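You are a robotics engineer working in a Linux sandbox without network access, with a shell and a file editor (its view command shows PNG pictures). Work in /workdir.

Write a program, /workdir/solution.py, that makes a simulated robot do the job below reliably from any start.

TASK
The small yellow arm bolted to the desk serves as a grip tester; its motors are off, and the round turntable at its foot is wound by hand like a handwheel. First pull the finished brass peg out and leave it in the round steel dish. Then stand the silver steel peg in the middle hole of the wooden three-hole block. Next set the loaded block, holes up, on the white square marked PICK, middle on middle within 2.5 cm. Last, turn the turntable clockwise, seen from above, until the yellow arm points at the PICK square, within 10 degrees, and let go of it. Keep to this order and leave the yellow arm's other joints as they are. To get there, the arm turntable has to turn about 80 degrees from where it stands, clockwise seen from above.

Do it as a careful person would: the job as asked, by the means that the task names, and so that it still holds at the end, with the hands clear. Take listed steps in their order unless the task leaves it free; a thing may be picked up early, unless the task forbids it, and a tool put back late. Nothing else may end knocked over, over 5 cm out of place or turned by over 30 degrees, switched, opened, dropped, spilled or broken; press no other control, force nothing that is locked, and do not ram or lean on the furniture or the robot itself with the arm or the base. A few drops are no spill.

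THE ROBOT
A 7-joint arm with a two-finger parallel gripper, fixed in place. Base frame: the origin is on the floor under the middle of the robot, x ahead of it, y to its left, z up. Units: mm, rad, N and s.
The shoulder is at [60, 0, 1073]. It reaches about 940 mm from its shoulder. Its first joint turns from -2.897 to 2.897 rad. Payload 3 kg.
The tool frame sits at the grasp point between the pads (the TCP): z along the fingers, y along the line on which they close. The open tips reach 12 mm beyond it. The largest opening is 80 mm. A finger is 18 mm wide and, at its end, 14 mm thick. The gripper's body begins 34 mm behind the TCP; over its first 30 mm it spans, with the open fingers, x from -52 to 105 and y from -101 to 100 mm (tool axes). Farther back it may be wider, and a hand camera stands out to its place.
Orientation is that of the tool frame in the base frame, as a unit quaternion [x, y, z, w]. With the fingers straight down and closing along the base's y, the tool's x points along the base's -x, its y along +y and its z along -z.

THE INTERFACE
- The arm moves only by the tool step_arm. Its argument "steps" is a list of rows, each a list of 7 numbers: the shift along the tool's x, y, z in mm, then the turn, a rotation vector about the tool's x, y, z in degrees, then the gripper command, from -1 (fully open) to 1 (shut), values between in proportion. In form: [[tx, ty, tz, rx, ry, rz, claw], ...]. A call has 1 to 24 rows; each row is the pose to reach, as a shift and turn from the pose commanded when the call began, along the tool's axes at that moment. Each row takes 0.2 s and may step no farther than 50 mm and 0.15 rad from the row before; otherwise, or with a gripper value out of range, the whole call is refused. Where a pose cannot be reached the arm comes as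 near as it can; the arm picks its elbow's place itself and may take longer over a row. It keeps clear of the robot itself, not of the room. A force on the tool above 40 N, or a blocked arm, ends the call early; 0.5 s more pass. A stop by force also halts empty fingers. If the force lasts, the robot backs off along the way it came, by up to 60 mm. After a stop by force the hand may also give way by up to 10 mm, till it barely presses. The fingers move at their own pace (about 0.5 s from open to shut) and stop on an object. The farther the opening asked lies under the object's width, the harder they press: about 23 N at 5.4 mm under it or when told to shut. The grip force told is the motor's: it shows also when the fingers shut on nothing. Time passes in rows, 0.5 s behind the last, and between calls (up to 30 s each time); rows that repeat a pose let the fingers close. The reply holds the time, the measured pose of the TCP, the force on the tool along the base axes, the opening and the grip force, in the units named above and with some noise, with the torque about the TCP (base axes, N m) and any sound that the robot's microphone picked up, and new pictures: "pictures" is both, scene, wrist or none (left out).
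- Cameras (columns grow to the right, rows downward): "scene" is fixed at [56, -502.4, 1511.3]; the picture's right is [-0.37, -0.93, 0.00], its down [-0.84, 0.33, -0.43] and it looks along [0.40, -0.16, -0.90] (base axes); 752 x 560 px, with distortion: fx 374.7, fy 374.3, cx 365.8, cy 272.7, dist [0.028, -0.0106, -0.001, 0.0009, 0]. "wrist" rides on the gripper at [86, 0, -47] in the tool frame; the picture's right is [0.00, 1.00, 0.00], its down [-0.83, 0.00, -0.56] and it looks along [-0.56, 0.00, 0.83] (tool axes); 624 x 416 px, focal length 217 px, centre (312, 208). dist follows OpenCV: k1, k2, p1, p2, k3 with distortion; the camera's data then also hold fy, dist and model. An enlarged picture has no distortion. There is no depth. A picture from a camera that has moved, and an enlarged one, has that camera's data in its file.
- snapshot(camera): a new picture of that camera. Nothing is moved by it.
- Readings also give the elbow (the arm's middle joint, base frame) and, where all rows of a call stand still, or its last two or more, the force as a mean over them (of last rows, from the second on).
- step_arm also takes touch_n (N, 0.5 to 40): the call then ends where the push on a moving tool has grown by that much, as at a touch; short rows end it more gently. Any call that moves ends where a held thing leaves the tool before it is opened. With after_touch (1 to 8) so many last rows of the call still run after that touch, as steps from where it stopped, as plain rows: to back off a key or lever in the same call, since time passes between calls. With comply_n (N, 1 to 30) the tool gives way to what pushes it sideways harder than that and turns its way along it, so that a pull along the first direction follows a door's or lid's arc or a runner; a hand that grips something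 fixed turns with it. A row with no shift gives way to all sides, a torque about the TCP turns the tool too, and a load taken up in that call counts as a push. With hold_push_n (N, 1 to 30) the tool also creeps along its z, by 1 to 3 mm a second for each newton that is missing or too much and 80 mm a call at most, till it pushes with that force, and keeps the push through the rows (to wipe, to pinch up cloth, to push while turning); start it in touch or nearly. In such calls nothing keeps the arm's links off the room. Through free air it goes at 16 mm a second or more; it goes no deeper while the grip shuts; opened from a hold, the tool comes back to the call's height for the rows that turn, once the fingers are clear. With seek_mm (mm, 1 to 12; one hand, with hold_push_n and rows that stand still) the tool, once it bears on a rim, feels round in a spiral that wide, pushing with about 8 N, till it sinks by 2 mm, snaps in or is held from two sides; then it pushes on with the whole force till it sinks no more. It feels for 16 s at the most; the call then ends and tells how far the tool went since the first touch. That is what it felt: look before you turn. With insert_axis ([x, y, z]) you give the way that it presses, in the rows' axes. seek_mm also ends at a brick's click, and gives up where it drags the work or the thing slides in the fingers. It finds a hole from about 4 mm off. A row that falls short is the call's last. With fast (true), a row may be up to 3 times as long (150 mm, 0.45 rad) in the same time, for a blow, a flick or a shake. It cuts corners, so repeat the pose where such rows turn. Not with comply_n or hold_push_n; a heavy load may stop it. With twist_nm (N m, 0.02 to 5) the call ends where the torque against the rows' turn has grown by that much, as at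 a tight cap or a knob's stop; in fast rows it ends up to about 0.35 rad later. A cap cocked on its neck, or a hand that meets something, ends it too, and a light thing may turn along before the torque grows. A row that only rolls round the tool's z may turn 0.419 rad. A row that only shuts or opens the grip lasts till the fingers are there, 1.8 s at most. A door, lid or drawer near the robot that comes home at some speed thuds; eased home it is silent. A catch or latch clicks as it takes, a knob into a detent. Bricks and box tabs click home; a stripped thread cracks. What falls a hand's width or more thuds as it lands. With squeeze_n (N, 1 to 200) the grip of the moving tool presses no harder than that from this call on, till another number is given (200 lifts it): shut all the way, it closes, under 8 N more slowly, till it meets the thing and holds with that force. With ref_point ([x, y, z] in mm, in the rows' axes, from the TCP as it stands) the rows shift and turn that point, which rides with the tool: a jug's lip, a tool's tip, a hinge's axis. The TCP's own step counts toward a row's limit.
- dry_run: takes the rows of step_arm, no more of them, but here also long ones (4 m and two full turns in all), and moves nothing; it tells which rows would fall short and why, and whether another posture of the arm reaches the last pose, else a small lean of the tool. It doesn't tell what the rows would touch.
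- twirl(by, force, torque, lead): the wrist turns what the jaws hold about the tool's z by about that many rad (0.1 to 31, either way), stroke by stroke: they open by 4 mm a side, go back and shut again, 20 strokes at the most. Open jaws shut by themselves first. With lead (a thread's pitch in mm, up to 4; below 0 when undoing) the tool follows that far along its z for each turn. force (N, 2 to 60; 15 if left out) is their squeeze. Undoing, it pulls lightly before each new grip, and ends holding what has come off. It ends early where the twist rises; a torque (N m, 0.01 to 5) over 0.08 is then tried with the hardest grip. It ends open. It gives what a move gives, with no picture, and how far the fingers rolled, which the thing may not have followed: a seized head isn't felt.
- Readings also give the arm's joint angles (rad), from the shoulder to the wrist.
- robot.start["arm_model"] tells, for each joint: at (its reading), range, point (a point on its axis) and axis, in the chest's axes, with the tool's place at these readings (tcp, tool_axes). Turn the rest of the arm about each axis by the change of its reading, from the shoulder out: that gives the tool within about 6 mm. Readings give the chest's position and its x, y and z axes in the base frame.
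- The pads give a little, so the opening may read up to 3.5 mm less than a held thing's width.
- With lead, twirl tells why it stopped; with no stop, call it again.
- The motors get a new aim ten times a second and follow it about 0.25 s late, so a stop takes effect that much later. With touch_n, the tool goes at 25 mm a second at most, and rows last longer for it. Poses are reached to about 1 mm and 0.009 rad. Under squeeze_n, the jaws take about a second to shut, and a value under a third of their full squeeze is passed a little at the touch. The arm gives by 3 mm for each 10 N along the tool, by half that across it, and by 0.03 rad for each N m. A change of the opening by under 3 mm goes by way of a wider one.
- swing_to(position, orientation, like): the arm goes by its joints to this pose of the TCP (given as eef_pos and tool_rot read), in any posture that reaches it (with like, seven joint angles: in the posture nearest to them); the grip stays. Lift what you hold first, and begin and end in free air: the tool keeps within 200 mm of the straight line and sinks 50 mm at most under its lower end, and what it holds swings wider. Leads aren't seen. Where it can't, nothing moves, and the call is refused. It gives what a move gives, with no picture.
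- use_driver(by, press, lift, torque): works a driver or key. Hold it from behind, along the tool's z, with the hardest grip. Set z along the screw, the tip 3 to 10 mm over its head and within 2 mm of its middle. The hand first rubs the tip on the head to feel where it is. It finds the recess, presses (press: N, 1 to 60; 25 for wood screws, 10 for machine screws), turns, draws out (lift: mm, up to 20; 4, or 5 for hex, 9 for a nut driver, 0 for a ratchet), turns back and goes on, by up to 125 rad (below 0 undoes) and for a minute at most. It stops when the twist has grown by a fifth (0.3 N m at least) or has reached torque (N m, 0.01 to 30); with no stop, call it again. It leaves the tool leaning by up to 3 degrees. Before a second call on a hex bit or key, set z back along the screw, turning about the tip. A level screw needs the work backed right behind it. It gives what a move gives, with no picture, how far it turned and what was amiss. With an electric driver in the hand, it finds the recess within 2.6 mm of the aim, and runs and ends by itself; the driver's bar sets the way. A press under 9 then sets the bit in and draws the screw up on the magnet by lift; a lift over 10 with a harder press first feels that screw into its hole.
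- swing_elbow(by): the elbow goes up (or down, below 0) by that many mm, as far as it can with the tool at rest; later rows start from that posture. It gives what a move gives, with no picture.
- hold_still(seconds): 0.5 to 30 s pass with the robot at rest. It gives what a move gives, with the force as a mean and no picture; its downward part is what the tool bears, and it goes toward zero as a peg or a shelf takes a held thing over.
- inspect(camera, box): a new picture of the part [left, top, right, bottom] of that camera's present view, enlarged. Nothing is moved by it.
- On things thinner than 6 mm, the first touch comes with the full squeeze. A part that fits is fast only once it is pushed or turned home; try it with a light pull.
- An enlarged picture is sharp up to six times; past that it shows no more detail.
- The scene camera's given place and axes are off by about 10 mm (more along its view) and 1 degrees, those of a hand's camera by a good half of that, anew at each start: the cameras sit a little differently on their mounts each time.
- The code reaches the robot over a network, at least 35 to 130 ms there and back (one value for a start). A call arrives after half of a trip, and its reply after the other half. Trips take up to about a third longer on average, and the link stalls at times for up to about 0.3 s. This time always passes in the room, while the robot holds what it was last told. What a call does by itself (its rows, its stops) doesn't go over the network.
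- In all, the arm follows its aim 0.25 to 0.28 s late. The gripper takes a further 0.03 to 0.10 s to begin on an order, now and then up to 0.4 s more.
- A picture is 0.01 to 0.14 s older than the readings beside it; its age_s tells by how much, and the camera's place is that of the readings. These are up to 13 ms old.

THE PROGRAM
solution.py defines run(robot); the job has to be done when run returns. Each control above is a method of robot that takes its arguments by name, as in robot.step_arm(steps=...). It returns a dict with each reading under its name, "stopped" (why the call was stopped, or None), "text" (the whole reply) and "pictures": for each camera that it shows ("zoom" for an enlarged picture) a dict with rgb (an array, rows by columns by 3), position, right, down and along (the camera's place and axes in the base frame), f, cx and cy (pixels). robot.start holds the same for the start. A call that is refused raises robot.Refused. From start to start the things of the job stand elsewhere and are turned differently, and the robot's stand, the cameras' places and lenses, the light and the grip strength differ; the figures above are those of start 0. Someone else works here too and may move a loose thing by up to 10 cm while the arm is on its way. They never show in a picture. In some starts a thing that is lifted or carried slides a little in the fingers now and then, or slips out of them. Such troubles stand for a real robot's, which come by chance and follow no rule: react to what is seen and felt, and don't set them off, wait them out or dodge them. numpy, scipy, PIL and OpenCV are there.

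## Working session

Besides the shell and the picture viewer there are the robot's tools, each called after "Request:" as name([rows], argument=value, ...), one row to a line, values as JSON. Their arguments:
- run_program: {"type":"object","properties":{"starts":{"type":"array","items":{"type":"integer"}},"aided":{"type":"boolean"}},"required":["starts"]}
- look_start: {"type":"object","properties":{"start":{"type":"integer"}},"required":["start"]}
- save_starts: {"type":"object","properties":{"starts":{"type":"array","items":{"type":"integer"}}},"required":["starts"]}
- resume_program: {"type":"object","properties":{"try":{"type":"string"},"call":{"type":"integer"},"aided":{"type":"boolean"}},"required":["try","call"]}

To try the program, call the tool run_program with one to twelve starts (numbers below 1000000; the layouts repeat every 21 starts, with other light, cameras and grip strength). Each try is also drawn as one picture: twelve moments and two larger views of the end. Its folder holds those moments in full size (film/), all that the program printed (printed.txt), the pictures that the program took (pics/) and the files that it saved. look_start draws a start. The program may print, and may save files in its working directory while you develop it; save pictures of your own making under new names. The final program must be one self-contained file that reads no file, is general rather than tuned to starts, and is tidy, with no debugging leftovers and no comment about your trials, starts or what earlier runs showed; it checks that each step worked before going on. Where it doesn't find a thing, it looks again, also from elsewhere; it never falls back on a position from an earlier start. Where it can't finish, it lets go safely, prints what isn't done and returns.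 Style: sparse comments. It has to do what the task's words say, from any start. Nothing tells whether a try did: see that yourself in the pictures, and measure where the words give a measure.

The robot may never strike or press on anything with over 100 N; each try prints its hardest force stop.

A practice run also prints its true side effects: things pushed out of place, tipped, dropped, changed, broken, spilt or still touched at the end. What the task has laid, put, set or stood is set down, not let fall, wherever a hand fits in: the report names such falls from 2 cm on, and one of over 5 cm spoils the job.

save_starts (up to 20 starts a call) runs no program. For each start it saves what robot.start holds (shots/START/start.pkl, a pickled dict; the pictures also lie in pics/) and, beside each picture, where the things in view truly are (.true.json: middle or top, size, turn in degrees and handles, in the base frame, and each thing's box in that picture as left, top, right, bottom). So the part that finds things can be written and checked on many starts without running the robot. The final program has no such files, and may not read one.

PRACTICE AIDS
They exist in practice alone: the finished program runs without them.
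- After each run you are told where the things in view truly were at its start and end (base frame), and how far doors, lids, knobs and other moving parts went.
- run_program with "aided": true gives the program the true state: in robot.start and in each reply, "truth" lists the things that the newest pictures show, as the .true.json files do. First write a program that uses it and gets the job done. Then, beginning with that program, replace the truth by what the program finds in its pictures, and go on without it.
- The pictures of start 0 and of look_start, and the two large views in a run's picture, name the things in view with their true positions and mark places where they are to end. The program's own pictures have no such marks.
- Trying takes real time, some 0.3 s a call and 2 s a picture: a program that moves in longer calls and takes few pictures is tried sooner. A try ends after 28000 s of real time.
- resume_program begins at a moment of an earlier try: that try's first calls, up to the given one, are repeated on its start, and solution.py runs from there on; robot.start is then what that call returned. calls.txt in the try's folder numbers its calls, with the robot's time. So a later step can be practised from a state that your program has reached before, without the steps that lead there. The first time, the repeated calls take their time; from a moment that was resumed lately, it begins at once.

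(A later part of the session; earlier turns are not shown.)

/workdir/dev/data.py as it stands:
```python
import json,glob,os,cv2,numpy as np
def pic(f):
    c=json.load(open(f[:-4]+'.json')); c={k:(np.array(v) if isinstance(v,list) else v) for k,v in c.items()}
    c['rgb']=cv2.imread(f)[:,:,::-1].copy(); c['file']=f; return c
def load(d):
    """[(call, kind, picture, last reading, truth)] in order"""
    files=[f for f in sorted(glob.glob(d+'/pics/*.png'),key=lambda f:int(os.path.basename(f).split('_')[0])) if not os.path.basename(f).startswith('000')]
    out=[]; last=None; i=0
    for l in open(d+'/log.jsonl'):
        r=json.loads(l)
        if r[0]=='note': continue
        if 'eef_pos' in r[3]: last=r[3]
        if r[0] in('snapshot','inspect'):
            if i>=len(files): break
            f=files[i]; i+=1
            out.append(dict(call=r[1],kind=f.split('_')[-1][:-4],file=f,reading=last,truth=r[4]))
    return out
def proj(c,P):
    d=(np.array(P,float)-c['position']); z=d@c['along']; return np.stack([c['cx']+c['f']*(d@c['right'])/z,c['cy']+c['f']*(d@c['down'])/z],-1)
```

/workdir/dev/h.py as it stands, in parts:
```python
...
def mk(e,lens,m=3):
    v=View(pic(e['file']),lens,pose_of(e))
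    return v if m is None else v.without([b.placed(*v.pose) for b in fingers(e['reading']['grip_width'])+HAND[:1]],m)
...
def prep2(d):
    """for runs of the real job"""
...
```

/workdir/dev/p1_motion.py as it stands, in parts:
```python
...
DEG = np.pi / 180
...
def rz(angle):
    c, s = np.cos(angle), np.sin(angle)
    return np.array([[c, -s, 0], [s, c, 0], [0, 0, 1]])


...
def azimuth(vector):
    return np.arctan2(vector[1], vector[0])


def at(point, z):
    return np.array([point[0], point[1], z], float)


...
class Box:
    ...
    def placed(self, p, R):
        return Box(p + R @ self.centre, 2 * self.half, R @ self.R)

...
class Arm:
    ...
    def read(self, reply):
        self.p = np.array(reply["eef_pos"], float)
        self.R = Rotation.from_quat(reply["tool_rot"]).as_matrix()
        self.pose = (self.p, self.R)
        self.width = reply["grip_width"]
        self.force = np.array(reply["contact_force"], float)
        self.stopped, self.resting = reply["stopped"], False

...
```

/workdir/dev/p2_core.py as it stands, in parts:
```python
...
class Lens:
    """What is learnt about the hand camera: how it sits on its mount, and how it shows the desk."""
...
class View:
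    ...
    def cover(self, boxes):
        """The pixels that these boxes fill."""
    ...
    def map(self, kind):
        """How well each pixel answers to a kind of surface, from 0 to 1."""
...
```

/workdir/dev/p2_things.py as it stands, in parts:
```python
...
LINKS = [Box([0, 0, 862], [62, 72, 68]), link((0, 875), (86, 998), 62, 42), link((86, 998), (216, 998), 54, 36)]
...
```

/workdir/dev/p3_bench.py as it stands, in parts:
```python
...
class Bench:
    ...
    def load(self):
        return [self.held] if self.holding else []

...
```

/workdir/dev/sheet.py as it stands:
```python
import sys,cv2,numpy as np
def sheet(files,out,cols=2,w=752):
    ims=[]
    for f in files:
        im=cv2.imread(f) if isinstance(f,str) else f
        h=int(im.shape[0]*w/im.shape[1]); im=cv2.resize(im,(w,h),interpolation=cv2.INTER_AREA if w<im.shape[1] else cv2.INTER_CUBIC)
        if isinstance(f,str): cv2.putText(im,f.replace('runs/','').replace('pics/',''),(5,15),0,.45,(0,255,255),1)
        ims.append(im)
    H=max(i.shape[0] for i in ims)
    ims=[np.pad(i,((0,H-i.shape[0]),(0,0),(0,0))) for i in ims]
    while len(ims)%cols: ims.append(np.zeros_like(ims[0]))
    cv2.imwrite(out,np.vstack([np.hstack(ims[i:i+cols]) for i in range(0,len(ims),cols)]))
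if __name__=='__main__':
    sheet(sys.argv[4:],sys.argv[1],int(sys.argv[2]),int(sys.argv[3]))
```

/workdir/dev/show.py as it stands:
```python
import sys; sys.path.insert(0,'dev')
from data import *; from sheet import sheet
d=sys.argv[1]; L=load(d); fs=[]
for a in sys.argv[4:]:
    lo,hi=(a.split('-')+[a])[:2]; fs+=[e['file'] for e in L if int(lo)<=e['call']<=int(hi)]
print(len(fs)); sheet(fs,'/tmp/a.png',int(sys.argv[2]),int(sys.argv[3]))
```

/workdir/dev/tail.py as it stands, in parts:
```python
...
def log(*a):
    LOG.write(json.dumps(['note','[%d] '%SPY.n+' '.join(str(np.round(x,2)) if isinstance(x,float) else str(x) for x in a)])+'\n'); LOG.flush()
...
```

View /tmp/a.png

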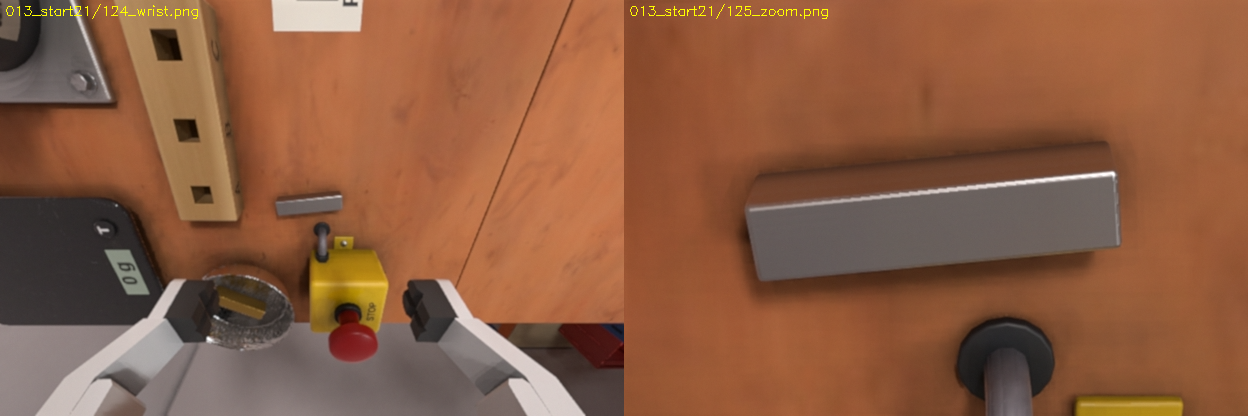

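```bash
cd /workdir; cat > dev/joints.py <<'E'
import json,sys
d=sys.argv[1]
for a,b in (map(int,x.split('-')) for x in sys.argv[2:]):
    for l in open(d+'/log.jsonl'):
        r=json.loads(l)
        if r[0]=='note' or not a<=r[1]<=b: continue
        o=r[3]
        if r[0]=='dry_run': print(r[1],'dry',o['text'][:220].replace('\n',' '))
        elif 'eef_pos' in o: print(r[1],r[0][:5],o['eef_pos'],o.get('joint angles'),o['elbow'],o['contact_force'],r[4]['arm turntable'].get('now'),o['stopped'] and o['stopped'][:70])
    print()
E
python3 dev/joints.py runs/013_start34 159-166 182-186 199-203 250-271; python3 dev/joints.py runs/013_start37 168-173 188-192; for s in 23 24 27; do python3 dev/joints.py runs/013_start$s 135-150 | tail -14 | head -8; done
```

```text
159 step_ [62.5, -670.6, 918.4] [-0.963, 0.66, -0.675, 1.698, 0.316, 0.934, -1.724] [157.1, -229.2, 1282.8] [0.5, 0.1, -0.3] 80.0 None
163 step_ [90.6, -634.2, 965.8] [-0.963, 0.326, -0.555, 2.07, 0.024, 0.538, -2.618] [120.5, -160.9, 1350.7] [0.2, -0.1, 0.2] 80.0 None
164 step_ [39.4, -827.9, 861.5] [-0.916, 1.609, -1.187, 1.428, 0.12, -0.559, -1.89] [191.0, -294.3, 1030.3] [-0.4, -0.7, 0.2] 80.0 stopped in row 9: the arm was blocked (forearm on something outside); 
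165 step_ [39.9, -827.8, 862.0] [-0.916, 1.611, -1.189, 1.428, 0.122, -0.562, -1.89] [191.0, -294.3, 1030.3] [-0.4, -0.4, 0.2] 80.0 None
166 step_ [39.6, -827.7, 868.5] [-0.913, 1.59, -1.185, 1.442, 0.103, -0.564, -1.888] [195.6, -296.2, 1035.1] [0.5, 0.1, -0.2] 80.0 None

182 step_ [89.9, -634.9, 965.6] [-1.381, 0.283, -0.133, 2.068, -0.202, 0.541, -2.47] [78.8, -168.2, 1354.2] [-0.7, 0.1, 0.1] 80.0 None
183 step_ [39.0, -827.7, 859.7] [-0.888, 1.717, -1.337, 1.426, 0.047, -0.56, -1.649] [194.7, -288.5, 1008.4] [0.2, 0.1, 1.0] 80.0 None
184 step_ [33.4, -844.6, 860.7] [-0.948, 1.735, -1.351, 1.321, 0.082, -0.513, -1.67] [176.3, -301.8, 1002.8] [-0.8, 0.8, -0.1] 80.0 stopped in row 5: the arm was blocked (forearm on something outside); 
185 step_ [38.8, -828.1, 862.2] [-0.897, 1.686, -1.288, 1.426, 0.096, -0.564, -1.745] [190.7, -292.0, 1014.4] [-0.7, 0.9, -1.0] 80.0 None
186 step_ [90.2, -634.7, 964.3] [-1.229, 0.293, -0.286, 2.07, -0.127, 0.538, -2.52] [95.6, -165.9, 1352.0] [-0.9, -0.1, 0.7] 80.0 None

199 step_ [90.4, -633.7, 965.6] [-1.3, 0.284, -0.213, 2.073, -0.171, 0.538, -2.484] [88.8, -165.1, 1353.5] [0.0, 0.2, -0.2] 80.0 None
200 step_ [37.7, -826.0, 856.4] [-0.887, 1.723, -1.333, 1.431, 0.056, -0.564, -1.656] [196.6, -292.4, 1007.2] [0.3, 0.6, 0.5] 80.0 None
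201 step_ [29.4, -858.0, 856.3] [-1.014, 1.733, -1.326, 1.216, 0.113, -0.473, -1.74] [154.0, -303.9, 1002.3] [0.1, -0.1, -0.7] 80.0 stopped in row 7: the arm was blocked (forearm on something outside); 
202 step_ [32.3, -842.6, 858.1] [-0.96, 1.688, -1.272, 1.326, 0.112, -0.524, -1.789] [173.2, -301.6, 1011.9] [0.1, 0.0, 0.9] 80.0 stopped in row 4: the arm was blocked; the commanded pose is now the m
203 step_ [89.1, -634.3, 964.7] [-1.196, 0.293, -0.321, 2.077, -0.115, 0.525, -2.531] [94.6, -161.1, 1353.5] [-0.5, -0.4, 0.1] 80.0 None

250 step_ [90.5, -634.5, 964.6] [-1.456, 0.283, -0.054, 2.065, -0.25, 0.55, -2.435] [73.1, -166.9, 1354.8] [0.0, -0.1, -0.2] 80.0 None
251 step_ [36.0, -826.4, 856.2] [-1.295, 1.016, -0.386, 1.318, -2.747, 0.438, 0.024] [116.0, -304.5, 1175.6] [-0.5, 1.7, 0.1] 80.0 None
252 step_ [31.9, -858.4, 846.4] [-1.354, 1.161, -0.386, 1.061, -2.667, 0.335, -0.047] [95.8, -318.6, 1128.2] [-0.4, -0.7, 0.2] 80.0 None
253 step_ [37.6, -861.9, 845.9] [-1.356, 1.175, -0.384, 1.035, -2.642, 0.325, -0.059] [96.0, -321.1, 1125.3] [-0.1, -0.3, -0.4] 80.0 None
254 step_ [41.4, -858.7, 846.5] [-1.34, 1.161, -0.391, 1.065, -2.637, 0.337, -0.066] [104.8, -320.1, 1129.4] [-0.7, 0.1, 0.1] 80.0 None
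255 step_ [42.6, -855.3, 846.4] [-1.302, 1.155, -0.436, 1.098, -2.443, 0.353, -0.187] [111.1, -318.1, 1132.8] [-4.5, -2.0, 1.3] 80.0 None
256 step_ [46.6, -851.4, 846.9] [-1.267, 1.145, -0.464, 1.14, -2.234, 0.386, -0.332] [120.2, -317.1, 1138.3] [-10.5, -2.7, 1.3] 76.9 None
257 step_ [54.8, -847.3, 846.6] [-1.243, 1.131, -0.461, 1.178, -2.054, 0.435, -0.463] [127.7, -312.2, 1140.6] [-12.5, 2.2, 4.1] 67.0 None
258 step_ [61.3, -845.2, 847.0] [-1.227, 1.126, -0.447, 1.197, -1.913, 0.496, -0.602] [136.6, -311.6, 1142.4] [-13.5, 2.7, 3.8] 59.5 None
259 step_ [68.3, -844.4, 847.2] [-1.218, 1.127, -0.424, 1.197, -1.796, 0.559, -0.74] [137.6, -308.1, 1139.9] [-11.6, 1.9, 3.3] 53.2 None
260 step_ [71.5, -844.1, 847.7] [-1.216, 1.131, -0.403, 1.189, -1.714, 0.611, -0.85] [142.8, -311.2, 1143.7] [-12.2, -1.1, 2.0] 49.8 None
261 step_ [78.0, -844.1, 848.4] [-1.213, 1.14, -0.379, 1.169, -1.635, 0.67, -0.976] [138.9, -313.4, 1137.6] [-11.9, -1.7, 1.5] 43.0 None
262 step_ [82.8, -843.2, 849.4] [-1.206, 1.145, -0.37, 1.161, -1.6, 0.707, -1.052] [143.6, -308.3, 1131.3] [-13.1, -0.8, -0.3] 37.4 None
263 step_ [89.2, -844.2, 850.2] [-1.208, 1.154, -0.347, 1.134, -1.546, 0.745, -1.157] [145.2, -310.7, 1131.2] [-13.3, 1.5, 0.9] 29.8 None
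264 step_ [94.3, -846.0, 850.9] [-1.208, 1.173, -0.335, 1.1, -1.511, 0.782, -1.229] [145.8, -310.3, 1122.7] [-12.4, 2.7, 0.0] 22.8 None
265 step_ [98.6, -847.9, 850.9] [-1.208, 1.187, -0.326, 1.073, -1.492, 0.801, -1.253] [151.0, -310.5, 1118.6] [-14.2, 0.9, -2.1] 17.1 None
266 step_ [102.6, -850.6, 851.5] [-1.213, 1.204, -0.314, 1.038, -1.466, 0.822, -1.312] [152.0, -312.3, 1110.5] [-14.3, 2.4, -0.7] 10.7 None
267 step_ [108.0, -855.0, 851.6] [-1.22, 1.239, -0.298, 0.974, -1.429, 0.859, -1.37] [148.2, -312.9, 1102.0] [-16.2, 1.0, -2.4] 1.9 None
268 step_ [109.0, -854.4, 852.5] [-1.216, 1.234, -0.3, 0.983, -1.436, 0.853, -1.368] [149.2, -315.8, 1103.2] [-14.6, 2.0, -2.2] 1.3 None
269 step_ [108.3, -846.6, 853.2] [-1.197, 1.199, -0.314, 1.047, -1.449, 0.85, -1.335] [153.1, -310.2, 1114.0] [0.3, 0.6, -0.4] 1.2 None
270 step_ [140.4, -846.0, 862.6] [-1.168, 1.204, -0.295, 1.012, -1.41, 0.897, -1.379] [166.0, -305.9, 1111.2] [0.4, -0.2, -0.9] 1.2 None
271 step_ [248.5, -678.0, 989.4] [-1.304, 0.403, 0.049, 1.855, -0.836, 0.581, -1.744] [115.5, -193.0, 1329.9] [-0.2, -0.8, -0.2] 1.2 None

169 step_ [512.0, -453.9, 965.2] [-0.789, 0.291, 0.014, 2.053, -0.265, 0.541, -2.468] [183.9, -119.3, 1352.2] [0.2, -0.7, -0.4] 80.0 None
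170 step_ [613.3, -627.1, 861.3] [-0.187, 1.721, -1.344, 1.361, 0.04, -0.576, -1.662] [347.6, -138.0, 1008.2] [1.3, 0.8, 0.3] 80.0 None
171 step_ [619.2, -639.8, 863.5] [-0.236, 1.731, -1.356, 1.278, 0.063, -0.539, -1.676] [342.8, -153.6, 1004.0] [-0.6, -0.3, 0.2] 80.0 stopped in row 5: the arm was blocked (forearm on something outside); 
172 step_ [610.9, -629.5, 863.7] [-0.188, 1.721, -1.344, 1.363, 0.056, -0.574, -1.669] [351.4, -137.6, 1006.7] [0.5, -0.3, 0.3] 80.0 None
173 step_ [512.4, -453.8, 964.3] [-0.567, 0.3, -0.213, 2.054, -0.136, 0.531, -2.557] [193.1, -104.4, 1349.6] [0.4, -0.9, 0.2] 80.0 None

188 step_ [511.9, -454.8, 964.6] [-0.733, 0.297, -0.044, 2.046, -0.23, 0.55, -2.498] [185.4, -115.6, 1351.0] [0.0, 0.4, -0.3] 80.0 None
189 step_ [608.1, -627.8, 856.5] [-0.747, 0.99, -0.131, 1.293, -2.819, 0.459, -0.141] [278.9, -216.9, 1178.9] [-0.5, -0.2, -0.1] 80.0 None
190 step_ [627.7, -656.7, 844.9] [-0.78, 1.164, -0.131, 0.998, -2.761, 0.344, -0.204] [281.2, -236.0, 1122.9] [0.3, 0.2, -0.5] 80.0 None
191 step_ [634.6, -654.0, 846.3] [-0.77, 1.171, -0.134, 0.988, -2.738, 0.351, -0.22] [280.8, -233.2, 1122.7] [0.3, -0.5, -0.2] 80.0 None
192 step_ [634.9, -648.0, 846.3] [-0.761, 1.15, -0.136, 1.025, -2.738, 0.358, -0.216] [286.6, -229.6, 1128.8] [0.1, 0.4, -0.1] 80.0 None

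135 step_ [669.6, 35.8, 777.4] [0.129, 0.654, -0.068, 1.957, 0.08, 0.534, 1.58] [317.4, 25.6, 1275.8] [0.2, -0.3, -1.9] 80.0 stopped in row 7: the force on the tool changed by as much as was aske
136 step_ [669.6, 35.9, 777.4] [0.129, 0.654, -0.068, 1.957, 0.08, 0.534, 1.58] [317.4, 25.6, 1275.8] [0.5, 1.0, 0.6] 80.0 None
137 step_ [669.2, 35.3, 855.8] [0.147, 0.487, -0.089, 1.991, 0.066, 0.668, 1.588] [283.8, 25.1, 1315.7] [-0.3, 0.4, -0.1] 80.0 None
138 dry every row is in reach
139 step_ [670.4, 96.9, 918.7] [0.147, 0.384, -0.016, 1.969, 0.215, 0.775, 1.555] [253.7, 25.2, 1335.9] [0.2, -0.2, -0.2] 80.0 None
140 step_ [670.4, 96.9, 918.7] [0.145, 0.384, -0.016, 1.969, 0.215, 0.775, 1.553] [253.7, 25.2, 1335.9] [-0.1, -0.4, -0.5] 80.0 None
144 step_ [650.9, 93.5, 964.5] [-0.024, 0.218, 0.188, 2.124, -0.101, 0.661, -0.449] [207.1, 9.8, 1361.3] [-0.7, -0.5, 0.4] 80.0 None
145 step_ [632.9, 89.7, 964.9] [-0.157, 0.155, 0.33, 2.248, -0.429, 0.539, -2.171] [186.6, 6.5, 1372.9] [-0.5, 0.4, -1.5] 80.0 None
138 step_ [857.4, 31.6, 847.4] [0.093, 0.89, -0.028, 1.515, -2.66, 0.63, -0.309] [356.1, 27.4, 1209.2] [-0.1, 1.2, -0.1] 80.0 None
139 step_ [858.9, 35.5, 844.2] [0.096, 0.902, -0.026, 1.501, -2.651, 0.63, -0.316] [357.6, 31.0, 1202.8] [-0.6, 0.0, -0.7] 80.0 None
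140 step_ [858.0, 39.5, 846.9] [0.096, 0.895, -0.021, 1.506, -2.662, 0.625, -0.304] [354.3, 25.5, 1206.0] [-0.1, -0.2, -0.3] 80.0 None
141 step_ [853.5, 42.6, 845.4] [0.127, 0.89, -0.033, 1.529, -2.506, 0.677, -0.394] [355.4, 33.9, 1205.6] [2.4, -3.4, -0.7] 80.0 None
142 step_ [850.9, 44.8, 845.8] [0.15, 0.89, -0.037, 1.538, -2.379, 0.728, -0.464] [355.5, 42.0, 1207.9] [2.8, -7.0, -1.6] 80.0 None
143 step_ [847.4, 51.6, 845.7] [0.152, 0.894, 0.0, 1.541, -2.243, 0.801, -0.555] [355.3, 45.8, 1205.1] [0.3, -11.9, -2.2] 73.4 None
144 step_ [844.0, 58.9, 846.6] [0.173, 0.897, 0.007, 1.538, -2.143, 0.848, -0.635] [354.1, 52.8, 1205.1] [-3.5, -12.4, 1.0] 64.2 None
145 step_ [842.5, 66.3, 847.1] [0.19, 0.906, 0.016, 1.522, -2.056, 0.89, -0.724] [353.5, 58.0, 1201.7] [-4.8, -12.4, 0.6] 55.9 None
135 step_ [669.5, 109.5, 918.4] [0.298, 0.41, -0.098, 1.916, -0.134, 0.852, -1.271] [253.4, 50.4, 1330.2] [-0.7, -0.1, 0.4] 80.0 None
139 step_ [633.9, 141.6, 965.0] [0.239, 0.178, 0.024, 2.199, -0.368, 0.569, -2.124] [190.8, 33.3, 1370.6] [0.4, 0.1, 0.0] 80.0 None
140 step_ [823.0, 85.1, 854.5] [0.476, 0.85, -0.368, 1.637, -2.512, 0.602, -0.152] [331.1, 103.8, 1222.0] [-0.3, 0.7, 0.0] 80.0 None
141 step_ [859.1, 78.9, 847.9] [0.417, 0.953, -0.356, 1.454, -2.48, 0.531, -0.195] [344.9, 100.0, 1191.5] [-1.0, 0.3, 0.4] 80.0 None
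142 step_ [859.9, 84.8, 847.3] [0.421, 0.96, -0.351, 1.447, -2.468, 0.539, -0.197] [348.5, 99.5, 1191.3] [0.6, 0.1, 0.0] 80.0 None
143 step_ [856.9, 89.3, 845.5] [0.428, 0.955, -0.351, 1.454, -2.454, 0.531, -0.211] [348.3, 98.8, 1192.3] [0.1, -0.1, 0.1] 80.0 None
144 step_ [853.7, 92.5, 846.5] [0.456, 0.955, -0.363, 1.471, -2.295, 0.574, -0.307] [343.8, 106.3, 1193.2] [1.1, -2.6, -1.0] 80.0 None
145 step_ [850.9, 94.7, 846.3] [0.473, 0.956, -0.361, 1.478, -2.138, 0.618, -0.414] [341.2, 113.5, 1191.4] [3.4, -7.1, -0.4] 80.0 None
```

View /workdir/runs/013_start34/film.png

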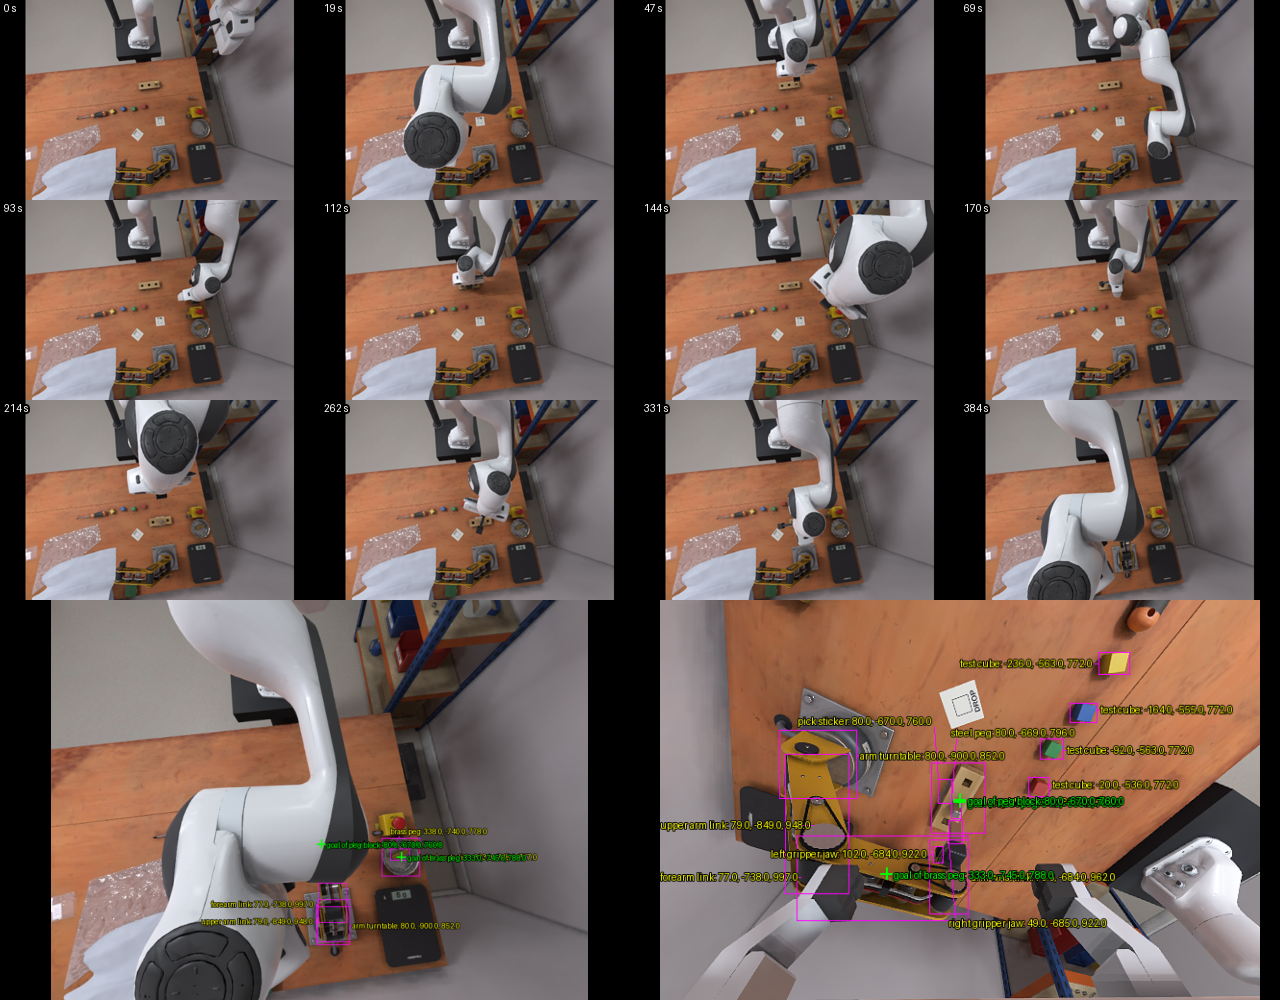

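```bash
cd /workdir; cat > dev/mkarm.py <<'E'
exec(open('dev/h.py').read())
import pickle
out=pickle.load(open('/tmp/arm.pkl','rb')) if os.path.exists('/tmp/arm.pkl') else {}
for d in sys.argv[1:]:
    L,lens,views,st,ends=prep2(d); last=0
    for c in ends:
        W=[e for e in L if e['kind']=='wrist' and max(last,c-13)<e['call']<=c and e['reading']['eef_pos'][2]>1030][-3:]; last=c
        if len(W)>=2:
            T=W[-1]['truth']; ax=np.array(T['arm turntable']['centre'],float); K=np.array(T['pick sticker']['top'],float)
            out[d,c]=dict(W=W,mount=lens.mount,offset=lens.offset,desk=lens.desk,axis=ax,heading=azimuth(K-ax)+T['arm turntable']['now']*DEG,theta=T['arm turntable']['now'])
pickle.dump(out,open('/tmp/arm.pkl','wb')); print(len(out))
E
python3 dev/mkarm.py runs/012_start* runs/013_start*
cat > dev/t19.py <<'E'
exec(open('dev/h.py').read())
import pickle
A=pickle.load(open('/tmp/arm.pkl','rb'))
def views_of(a):
    lens=Lens(); lens.mount,lens.offset,lens.desk=a['mount'],a['offset'],a['desk']; return [mk(e,lens,2.5) for e in a['W']]
if __name__=='__main__':
  ims=[]
  for k in [('runs/013_start24',19),('runs/013_start24',171),('runs/013_start37',221)]:
    a=A[k]
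    for v in views_of(a):
        m=v.cover([b.placed(at(a['axis'],0),rz(a['heading'])) for b in LINKS])
        im=np.ascontiguousarray((np.exp(v.logs)-4).clip(0,255).astype(np.uint8)[...,::-1])
        ys,xs=np.nonzero(m); cx,cy=int(np.clip(xs.mean(),120,504)),int(np.clip(ys.mean(),90,326)) 
        cs,_=cv2.findContours(cv2.resize(m.astype(np.uint8),None,fx=3,fy=3,interpolation=0),cv2.RETR_LIST,1)
        im=cv2.resize(im,None,fx=3,fy=3,interpolation=cv2.INTER_CUBIC); cv2.drawContours(im,cs,-1,(0,255,0),1)
        ims.append(im[3*(cy-90):3*(cy+90),3*(cx-120):3*(cx+120)])
  sheet(ims,'/tmp/a.png',3,600)
E
python3 dev/t19.py
```

```text
44
```

View /tmp/a.png

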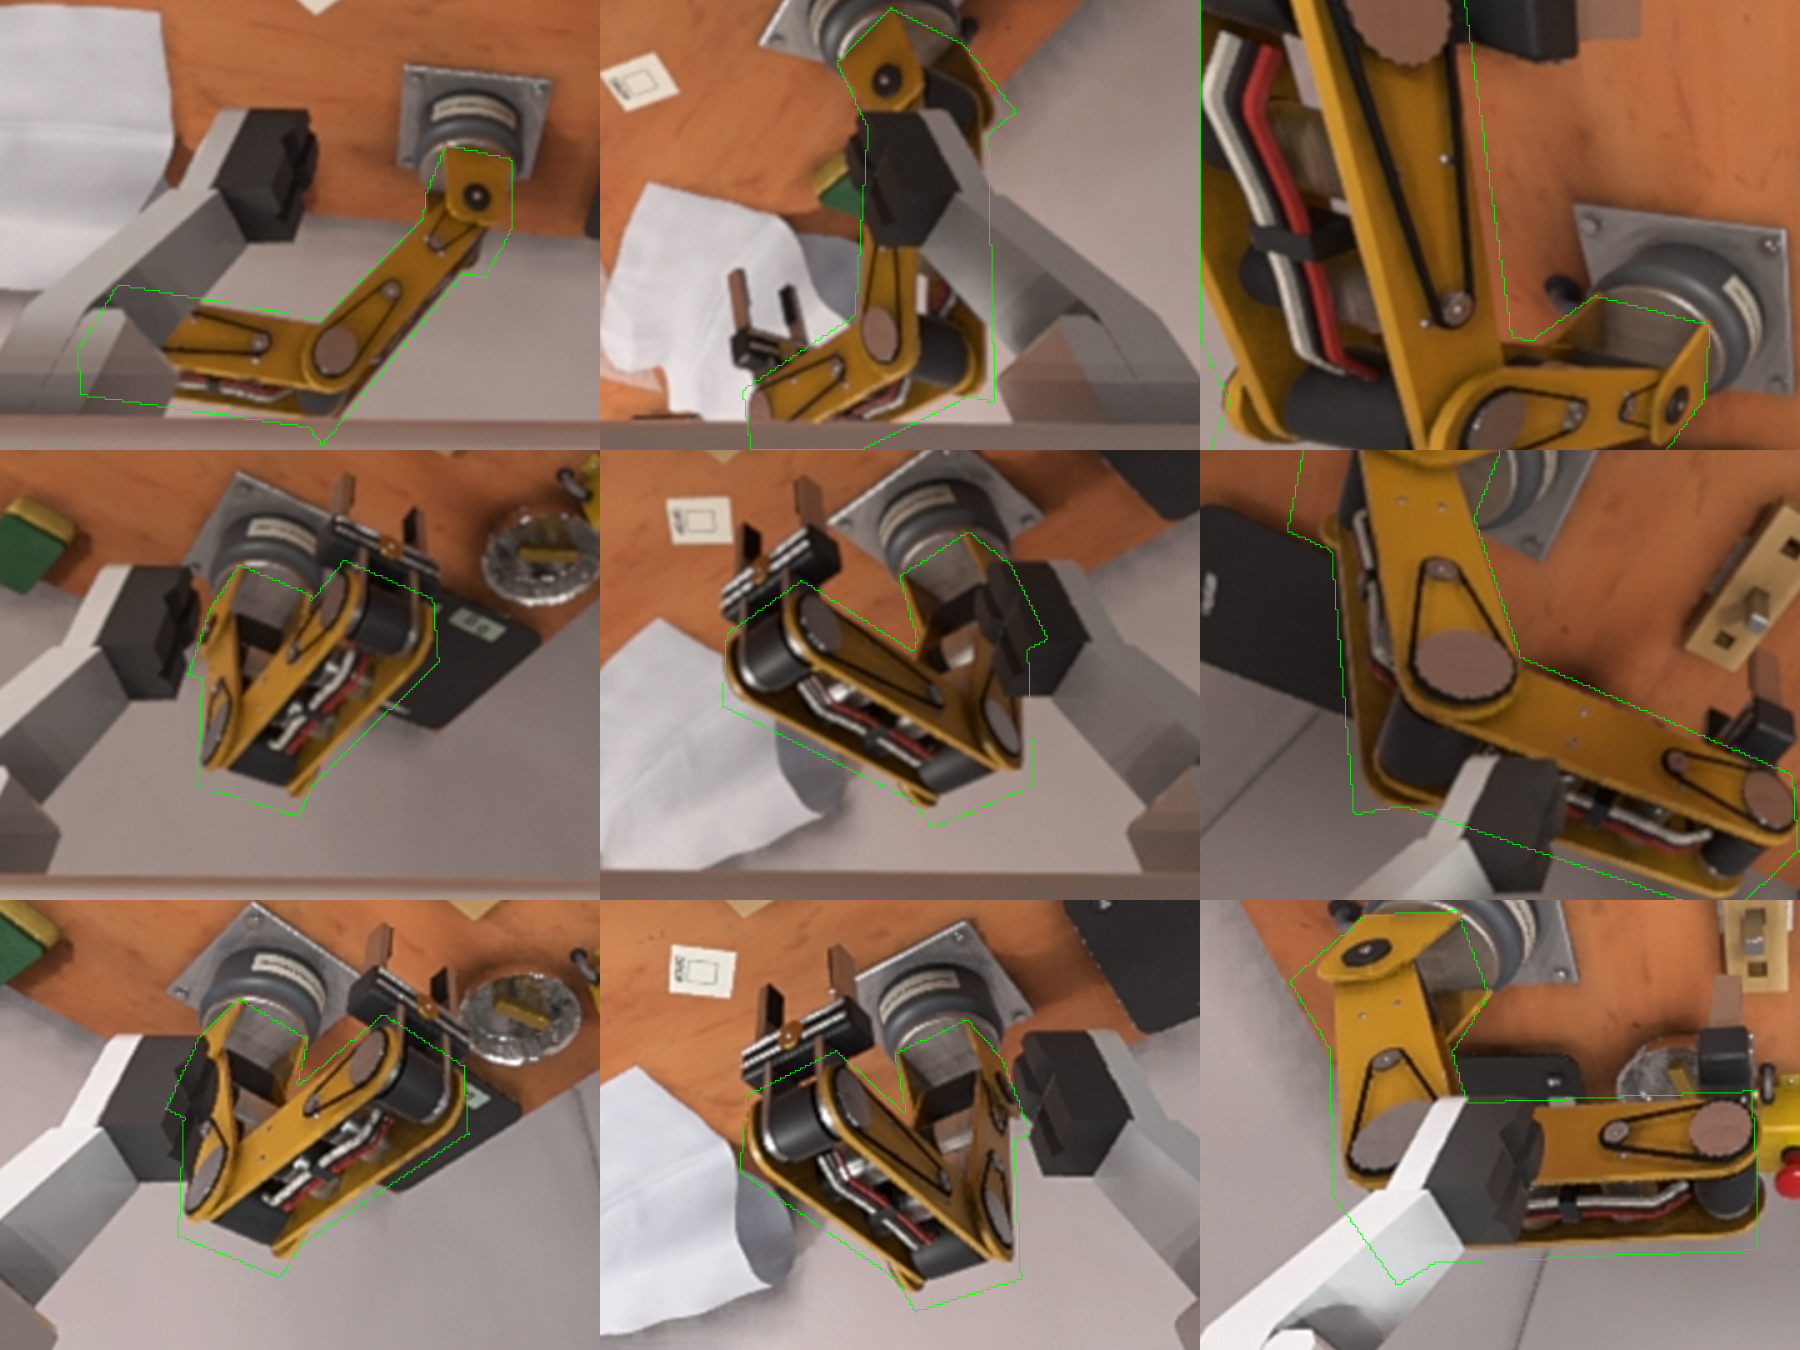

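```bash
cd /workdir; cat > dev/t20.py <<'E'
exec(open('dev/t19.py').read().split("if __name__")[0])
def plates(inset=2,grow=0):
    return [Box(b.centre+[0,s*(b.half[1]-inset),0],[2*b.half[0]+grow,4,2*b.half[2]+grow],b.R) for b in LINKS for s in(-1,1)]
def est(views,axis,boxes,c,heads):
    ev=[v.open*(v.map('yellow')-c) for v in views]; out=[]
    for h in heads:
        ms=[v.cover([b.placed(at(axis,0),rz(h)) for b in boxes]) for v in views]
        t=sum(e[m].sum() for e,m in zip(ev,ms)); out.append((t,t/max(1,sum(v.open[m].sum() for v,m in zip(views,ms)))+c))
    return np.array(out)
V={'pl.2':(plates(),.2),'pl.35':(plates(),.35),'pl-6':(plates(2,-6),.3),'box.2':(LINKS,.2)}
E={k:[] for k in V}
for k,a in A.items():
    vs=views_of(a); row=[]
    for n,(B,c) in V.items():
        ds=np.r_[np.arange(-12,12.1,.5),np.arange(16,345,8)]; r=est(vs,a['axis'],B,c,a['heading']+ds*DEG); i=r[:,0].argmax(); E[n].append(ds[i])
        row.append('%5.1f %.2f (%.2f)'%(ds[i],r[i,1],r[49:,1][r[49:,0].argmax()]))
    print(k[0][9:],k[1],len(vs),a['theta'],' | '.join(row))
for n in E: print(n,np.mean(E[n]),np.std(E[n]))
E
python3 dev/t20.py
```

```text
start4 17 3 80.0   2.0 0.41 (0.37) |   2.0 0.41 (0.37) |   1.0 0.46 (0.40) |   2.0 0.37 (0.30)
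start4 96 3 80.0   1.0 0.40 (0.30) |   1.0 0.40 (0.30) |   1.0 0.46 (0.32) |   1.0 0.31 (0.28)
start4 125 3 80.0   3.0 0.47 (0.36) |   3.5 0.47 (0.43) |   2.0 0.51 (0.44) |   3.0 0.45 (0.33)
start4 188 3 80.0   1.5 0.40 (0.25) |   1.5 0.40 (0.25) |   1.5 0.44 (0.26) |   2.0 0.25 (0.24)
start5 17 3 80.0   2.0 0.42 (0.36) |   2.0 0.42 (0.42) |   1.5 0.47 (0.44) |   2.0 0.36 (0.40)
start5 161 3 80.0   1.0 0.40 (0.27) |   1.0 0.40 (0.15) |   1.0 0.45 (0.29) |   1.5 0.29 (0.25)
start5 182 3 80.0   3.0 0.46 (0.43) |   3.5 0.46 (0.43) |   2.0 0.50 (0.44) |   3.0 0.44 (0.42)
start5 201 3 80.0   1.5 0.40 (0.35) |   2.0 0.40 (0.35) |   1.5 0.45 (0.38) |   2.0 0.36 (0.31)
start5 241 3 3.2  -0.5 0.34 (0.25) |  -0.5 0.34 (0.25) |   0.0 0.38 (0.27) |  -0.5 0.29 (0.22)
start8 18 3 80.0   2.0 0.46 (0.37) |   2.5 0.46 (0.40) |   1.5 0.50 (0.41) |   2.5 0.43 (0.31)
start8 184 3 4.8  -1.5 0.36 (0.27) |  -1.5 0.36 (0.19) |  -0.5 0.40 (0.29) |   0.0 0.31 (0.25)
start21 20 3 80.0   3.0 0.49 (0.37) |   3.5 0.49 (0.45) |   1.5 0.51 (0.46) |   3.0 0.46 (0.43)
start21 100 2 80.0   2.0 0.48 (0.37) |   2.0 0.48 (0.41) |   1.5 0.52 (0.42) |   2.0 0.39 (0.40)
start21 121 3 80.0   3.5 0.48 (0.35) |   4.0 0.48 (0.41) |   2.0 0.51 (0.42) |   3.5 0.46 (0.40)
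start21 140 3 80.0   3.0 0.50 (0.36) |   3.5 0.50 (0.45) |   2.0 0.53 (0.46) |   3.0 0.47 (0.44)
start21 160 3 80.0   2.5 0.48 (0.37) |   3.5 0.49 (0.44) |   1.5 0.51 (0.40) |   3.0 0.46 (0.33)
start21 180 3 80.0   2.0 0.45 (0.38) |   2.0 0.45 (0.38) |   1.5 0.50 (0.41) |   2.0 0.38 (0.28)
start21 201 3 80.0   3.5 0.47 (0.34) |   4.0 0.47 (0.40) |   1.5 0.50 (0.41) |   3.5 0.45 (0.39)
start21 220 3 80.0   3.0 0.49 (0.36) |   3.5 0.50 (0.45) |   1.5 0.52 (0.46) |   3.0 0.47 (0.44)
start21 240 3 80.0   3.0 0.49 (0.37) |   4.0 0.49 (0.44) |   1.5 0.51 (0.46) |   3.0 0.46 (0.33)
start21 260 3 80.0   2.0 0.44 (0.38) |   2.0 0.44 (0.38) |   1.5 0.49 (0.41) |   2.0 0.37 (0.28)
start21 281 3 80.0   3.5 0.47 (0.34) |   4.0 0.47 (0.41) |   2.0 0.50 (0.41) |   3.5 0.45 (0.39)
start21 300 3 80.0   3.0 0.50 (0.36) |   3.5 0.50 (0.45) |   2.0 0.53 (0.46) |   3.0 0.47 (0.44)
start21 320 3 80.0   3.0 0.49 (0.37) |   3.5 0.50 (0.45) |   1.5 0.52 (0.41) |   3.0 0.47 (0.33)
start21 340 3 80.0   1.5 0.46 (0.38) |   2.0 0.46 (0.38) |   1.5 0.51 (0.41) |   2.0 0.39 (0.38)
start21 361 3 80.0   3.5 0.47 (0.34) |   4.0 0.47 (0.40) |   2.0 0.50 (0.41) |   3.5 0.45 (0.33)
start21 380 3 80.0   3.0 0.48 (0.36) |   3.5 0.49 (0.44) |   1.5 0.51 (0.45) |   3.0 0.46 (0.43)
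start21 400 3 80.0   3.0 0.49 (0.37) |   3.5 0.49 (0.45) |   1.5 0.52 (0.41) |   3.0 0.46 (0.33)
start23 20 3 80.0   2.0 0.45 (0.36) |   2.5 0.45 (0.38) |   1.5 0.49 (0.39) |   2.0 0.42 (0.30)
start23 180 3 1.8  -1.0 0.35 (0.27) |  -1.0 0.35 (0.14) |  -0.5 0.39 (0.28) |  -0.5 0.30 (0.24)
start24 19 3 80.0   2.5 0.42 (0.37) |   2.5 0.42 (0.41) |   1.5 0.47 (0.41) |   2.0 0.38 (0.36)
start24 171 3 0.8  -1.0 0.37 (0.28) |  -1.0 0.37 (0.28) |   0.0 0.41 (0.30) |   0.0 0.31 (0.25)
start27 20 3 80.0   2.0 0.46 (0.37) |   2.0 0.46 (0.37) |   1.0 0.51 (0.41) |   2.0 0.42 (0.30)
start27 174 3 2.7  -0.5 0.37 (0.28) |  -1.0 0.37 (0.15) |   0.0 0.41 (0.30) |   0.0 0.31 (0.25)
start34 19 3 80.0   2.5 0.47 (0.36) |   3.5 0.48 (0.44) |   1.5 0.50 (0.45) |   2.5 0.44 (0.42)
start34 131 3 80.0   1.5 0.49 (0.42) |   2.0 0.49 (0.42) |   1.5 0.53 (0.44) |   2.0 0.39 (0.41)
start34 181 3 80.0   3.0 0.48 (0.36) |   3.5 0.49 (0.42) |   1.5 0.51 (0.43) |   3.0 0.47 (0.34)
start34 198 3 80.0   2.5 0.47 (0.34) |   3.0 0.47 (0.42) |   1.5 0.50 (0.42) |   2.5 0.44 (0.40)
start34 217 3 80.0   2.5 0.48 (0.36) |   3.0 0.48 (0.44) |   1.5 0.50 (0.39) |   2.5 0.45 (0.42)
start34 285 3 1.2  -1.0 0.35 (0.25) |  -1.0 0.35 (0.20) |  -0.5 0.39 (0.27) |   0.5 0.30 (0.23)
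start37 19 3 80.0   2.5 0.44 (0.36) |   3.5 0.45 (0.41) |   1.5 0.48 (0.39) |   2.5 0.42 (0.39)
start37 136 3 80.0   1.5 0.46 (0.41) |   2.0 0.46 (0.41) |   1.5 0.50 (0.43) |   2.0 0.37 (0.41)
start37 187 3 80.0   2.5 0.47 (0.35) |   3.5 0.47 (0.41) |   1.0 0.50 (0.42) |   2.5 0.45 (0.34)
start37 221 3 1.2  -1.0 0.30 (0.24) |  -1.0 0.30 (0.12) |  -0.5 0.34 (0.25) |   0.0 0.24 (0.21)
pl.2 1.8977272727272727 1.3922657525127284
pl.35 2.25 1.6324131607141394
pl-6 1.2386363636363635 0.7189689300060536
box.2 2.1136363636363638 1.1071238144380544
```

```bash
cd /workdir; python3 dev/show.py runs/013_start34 2 624 147 151; 
```

```text
2
```

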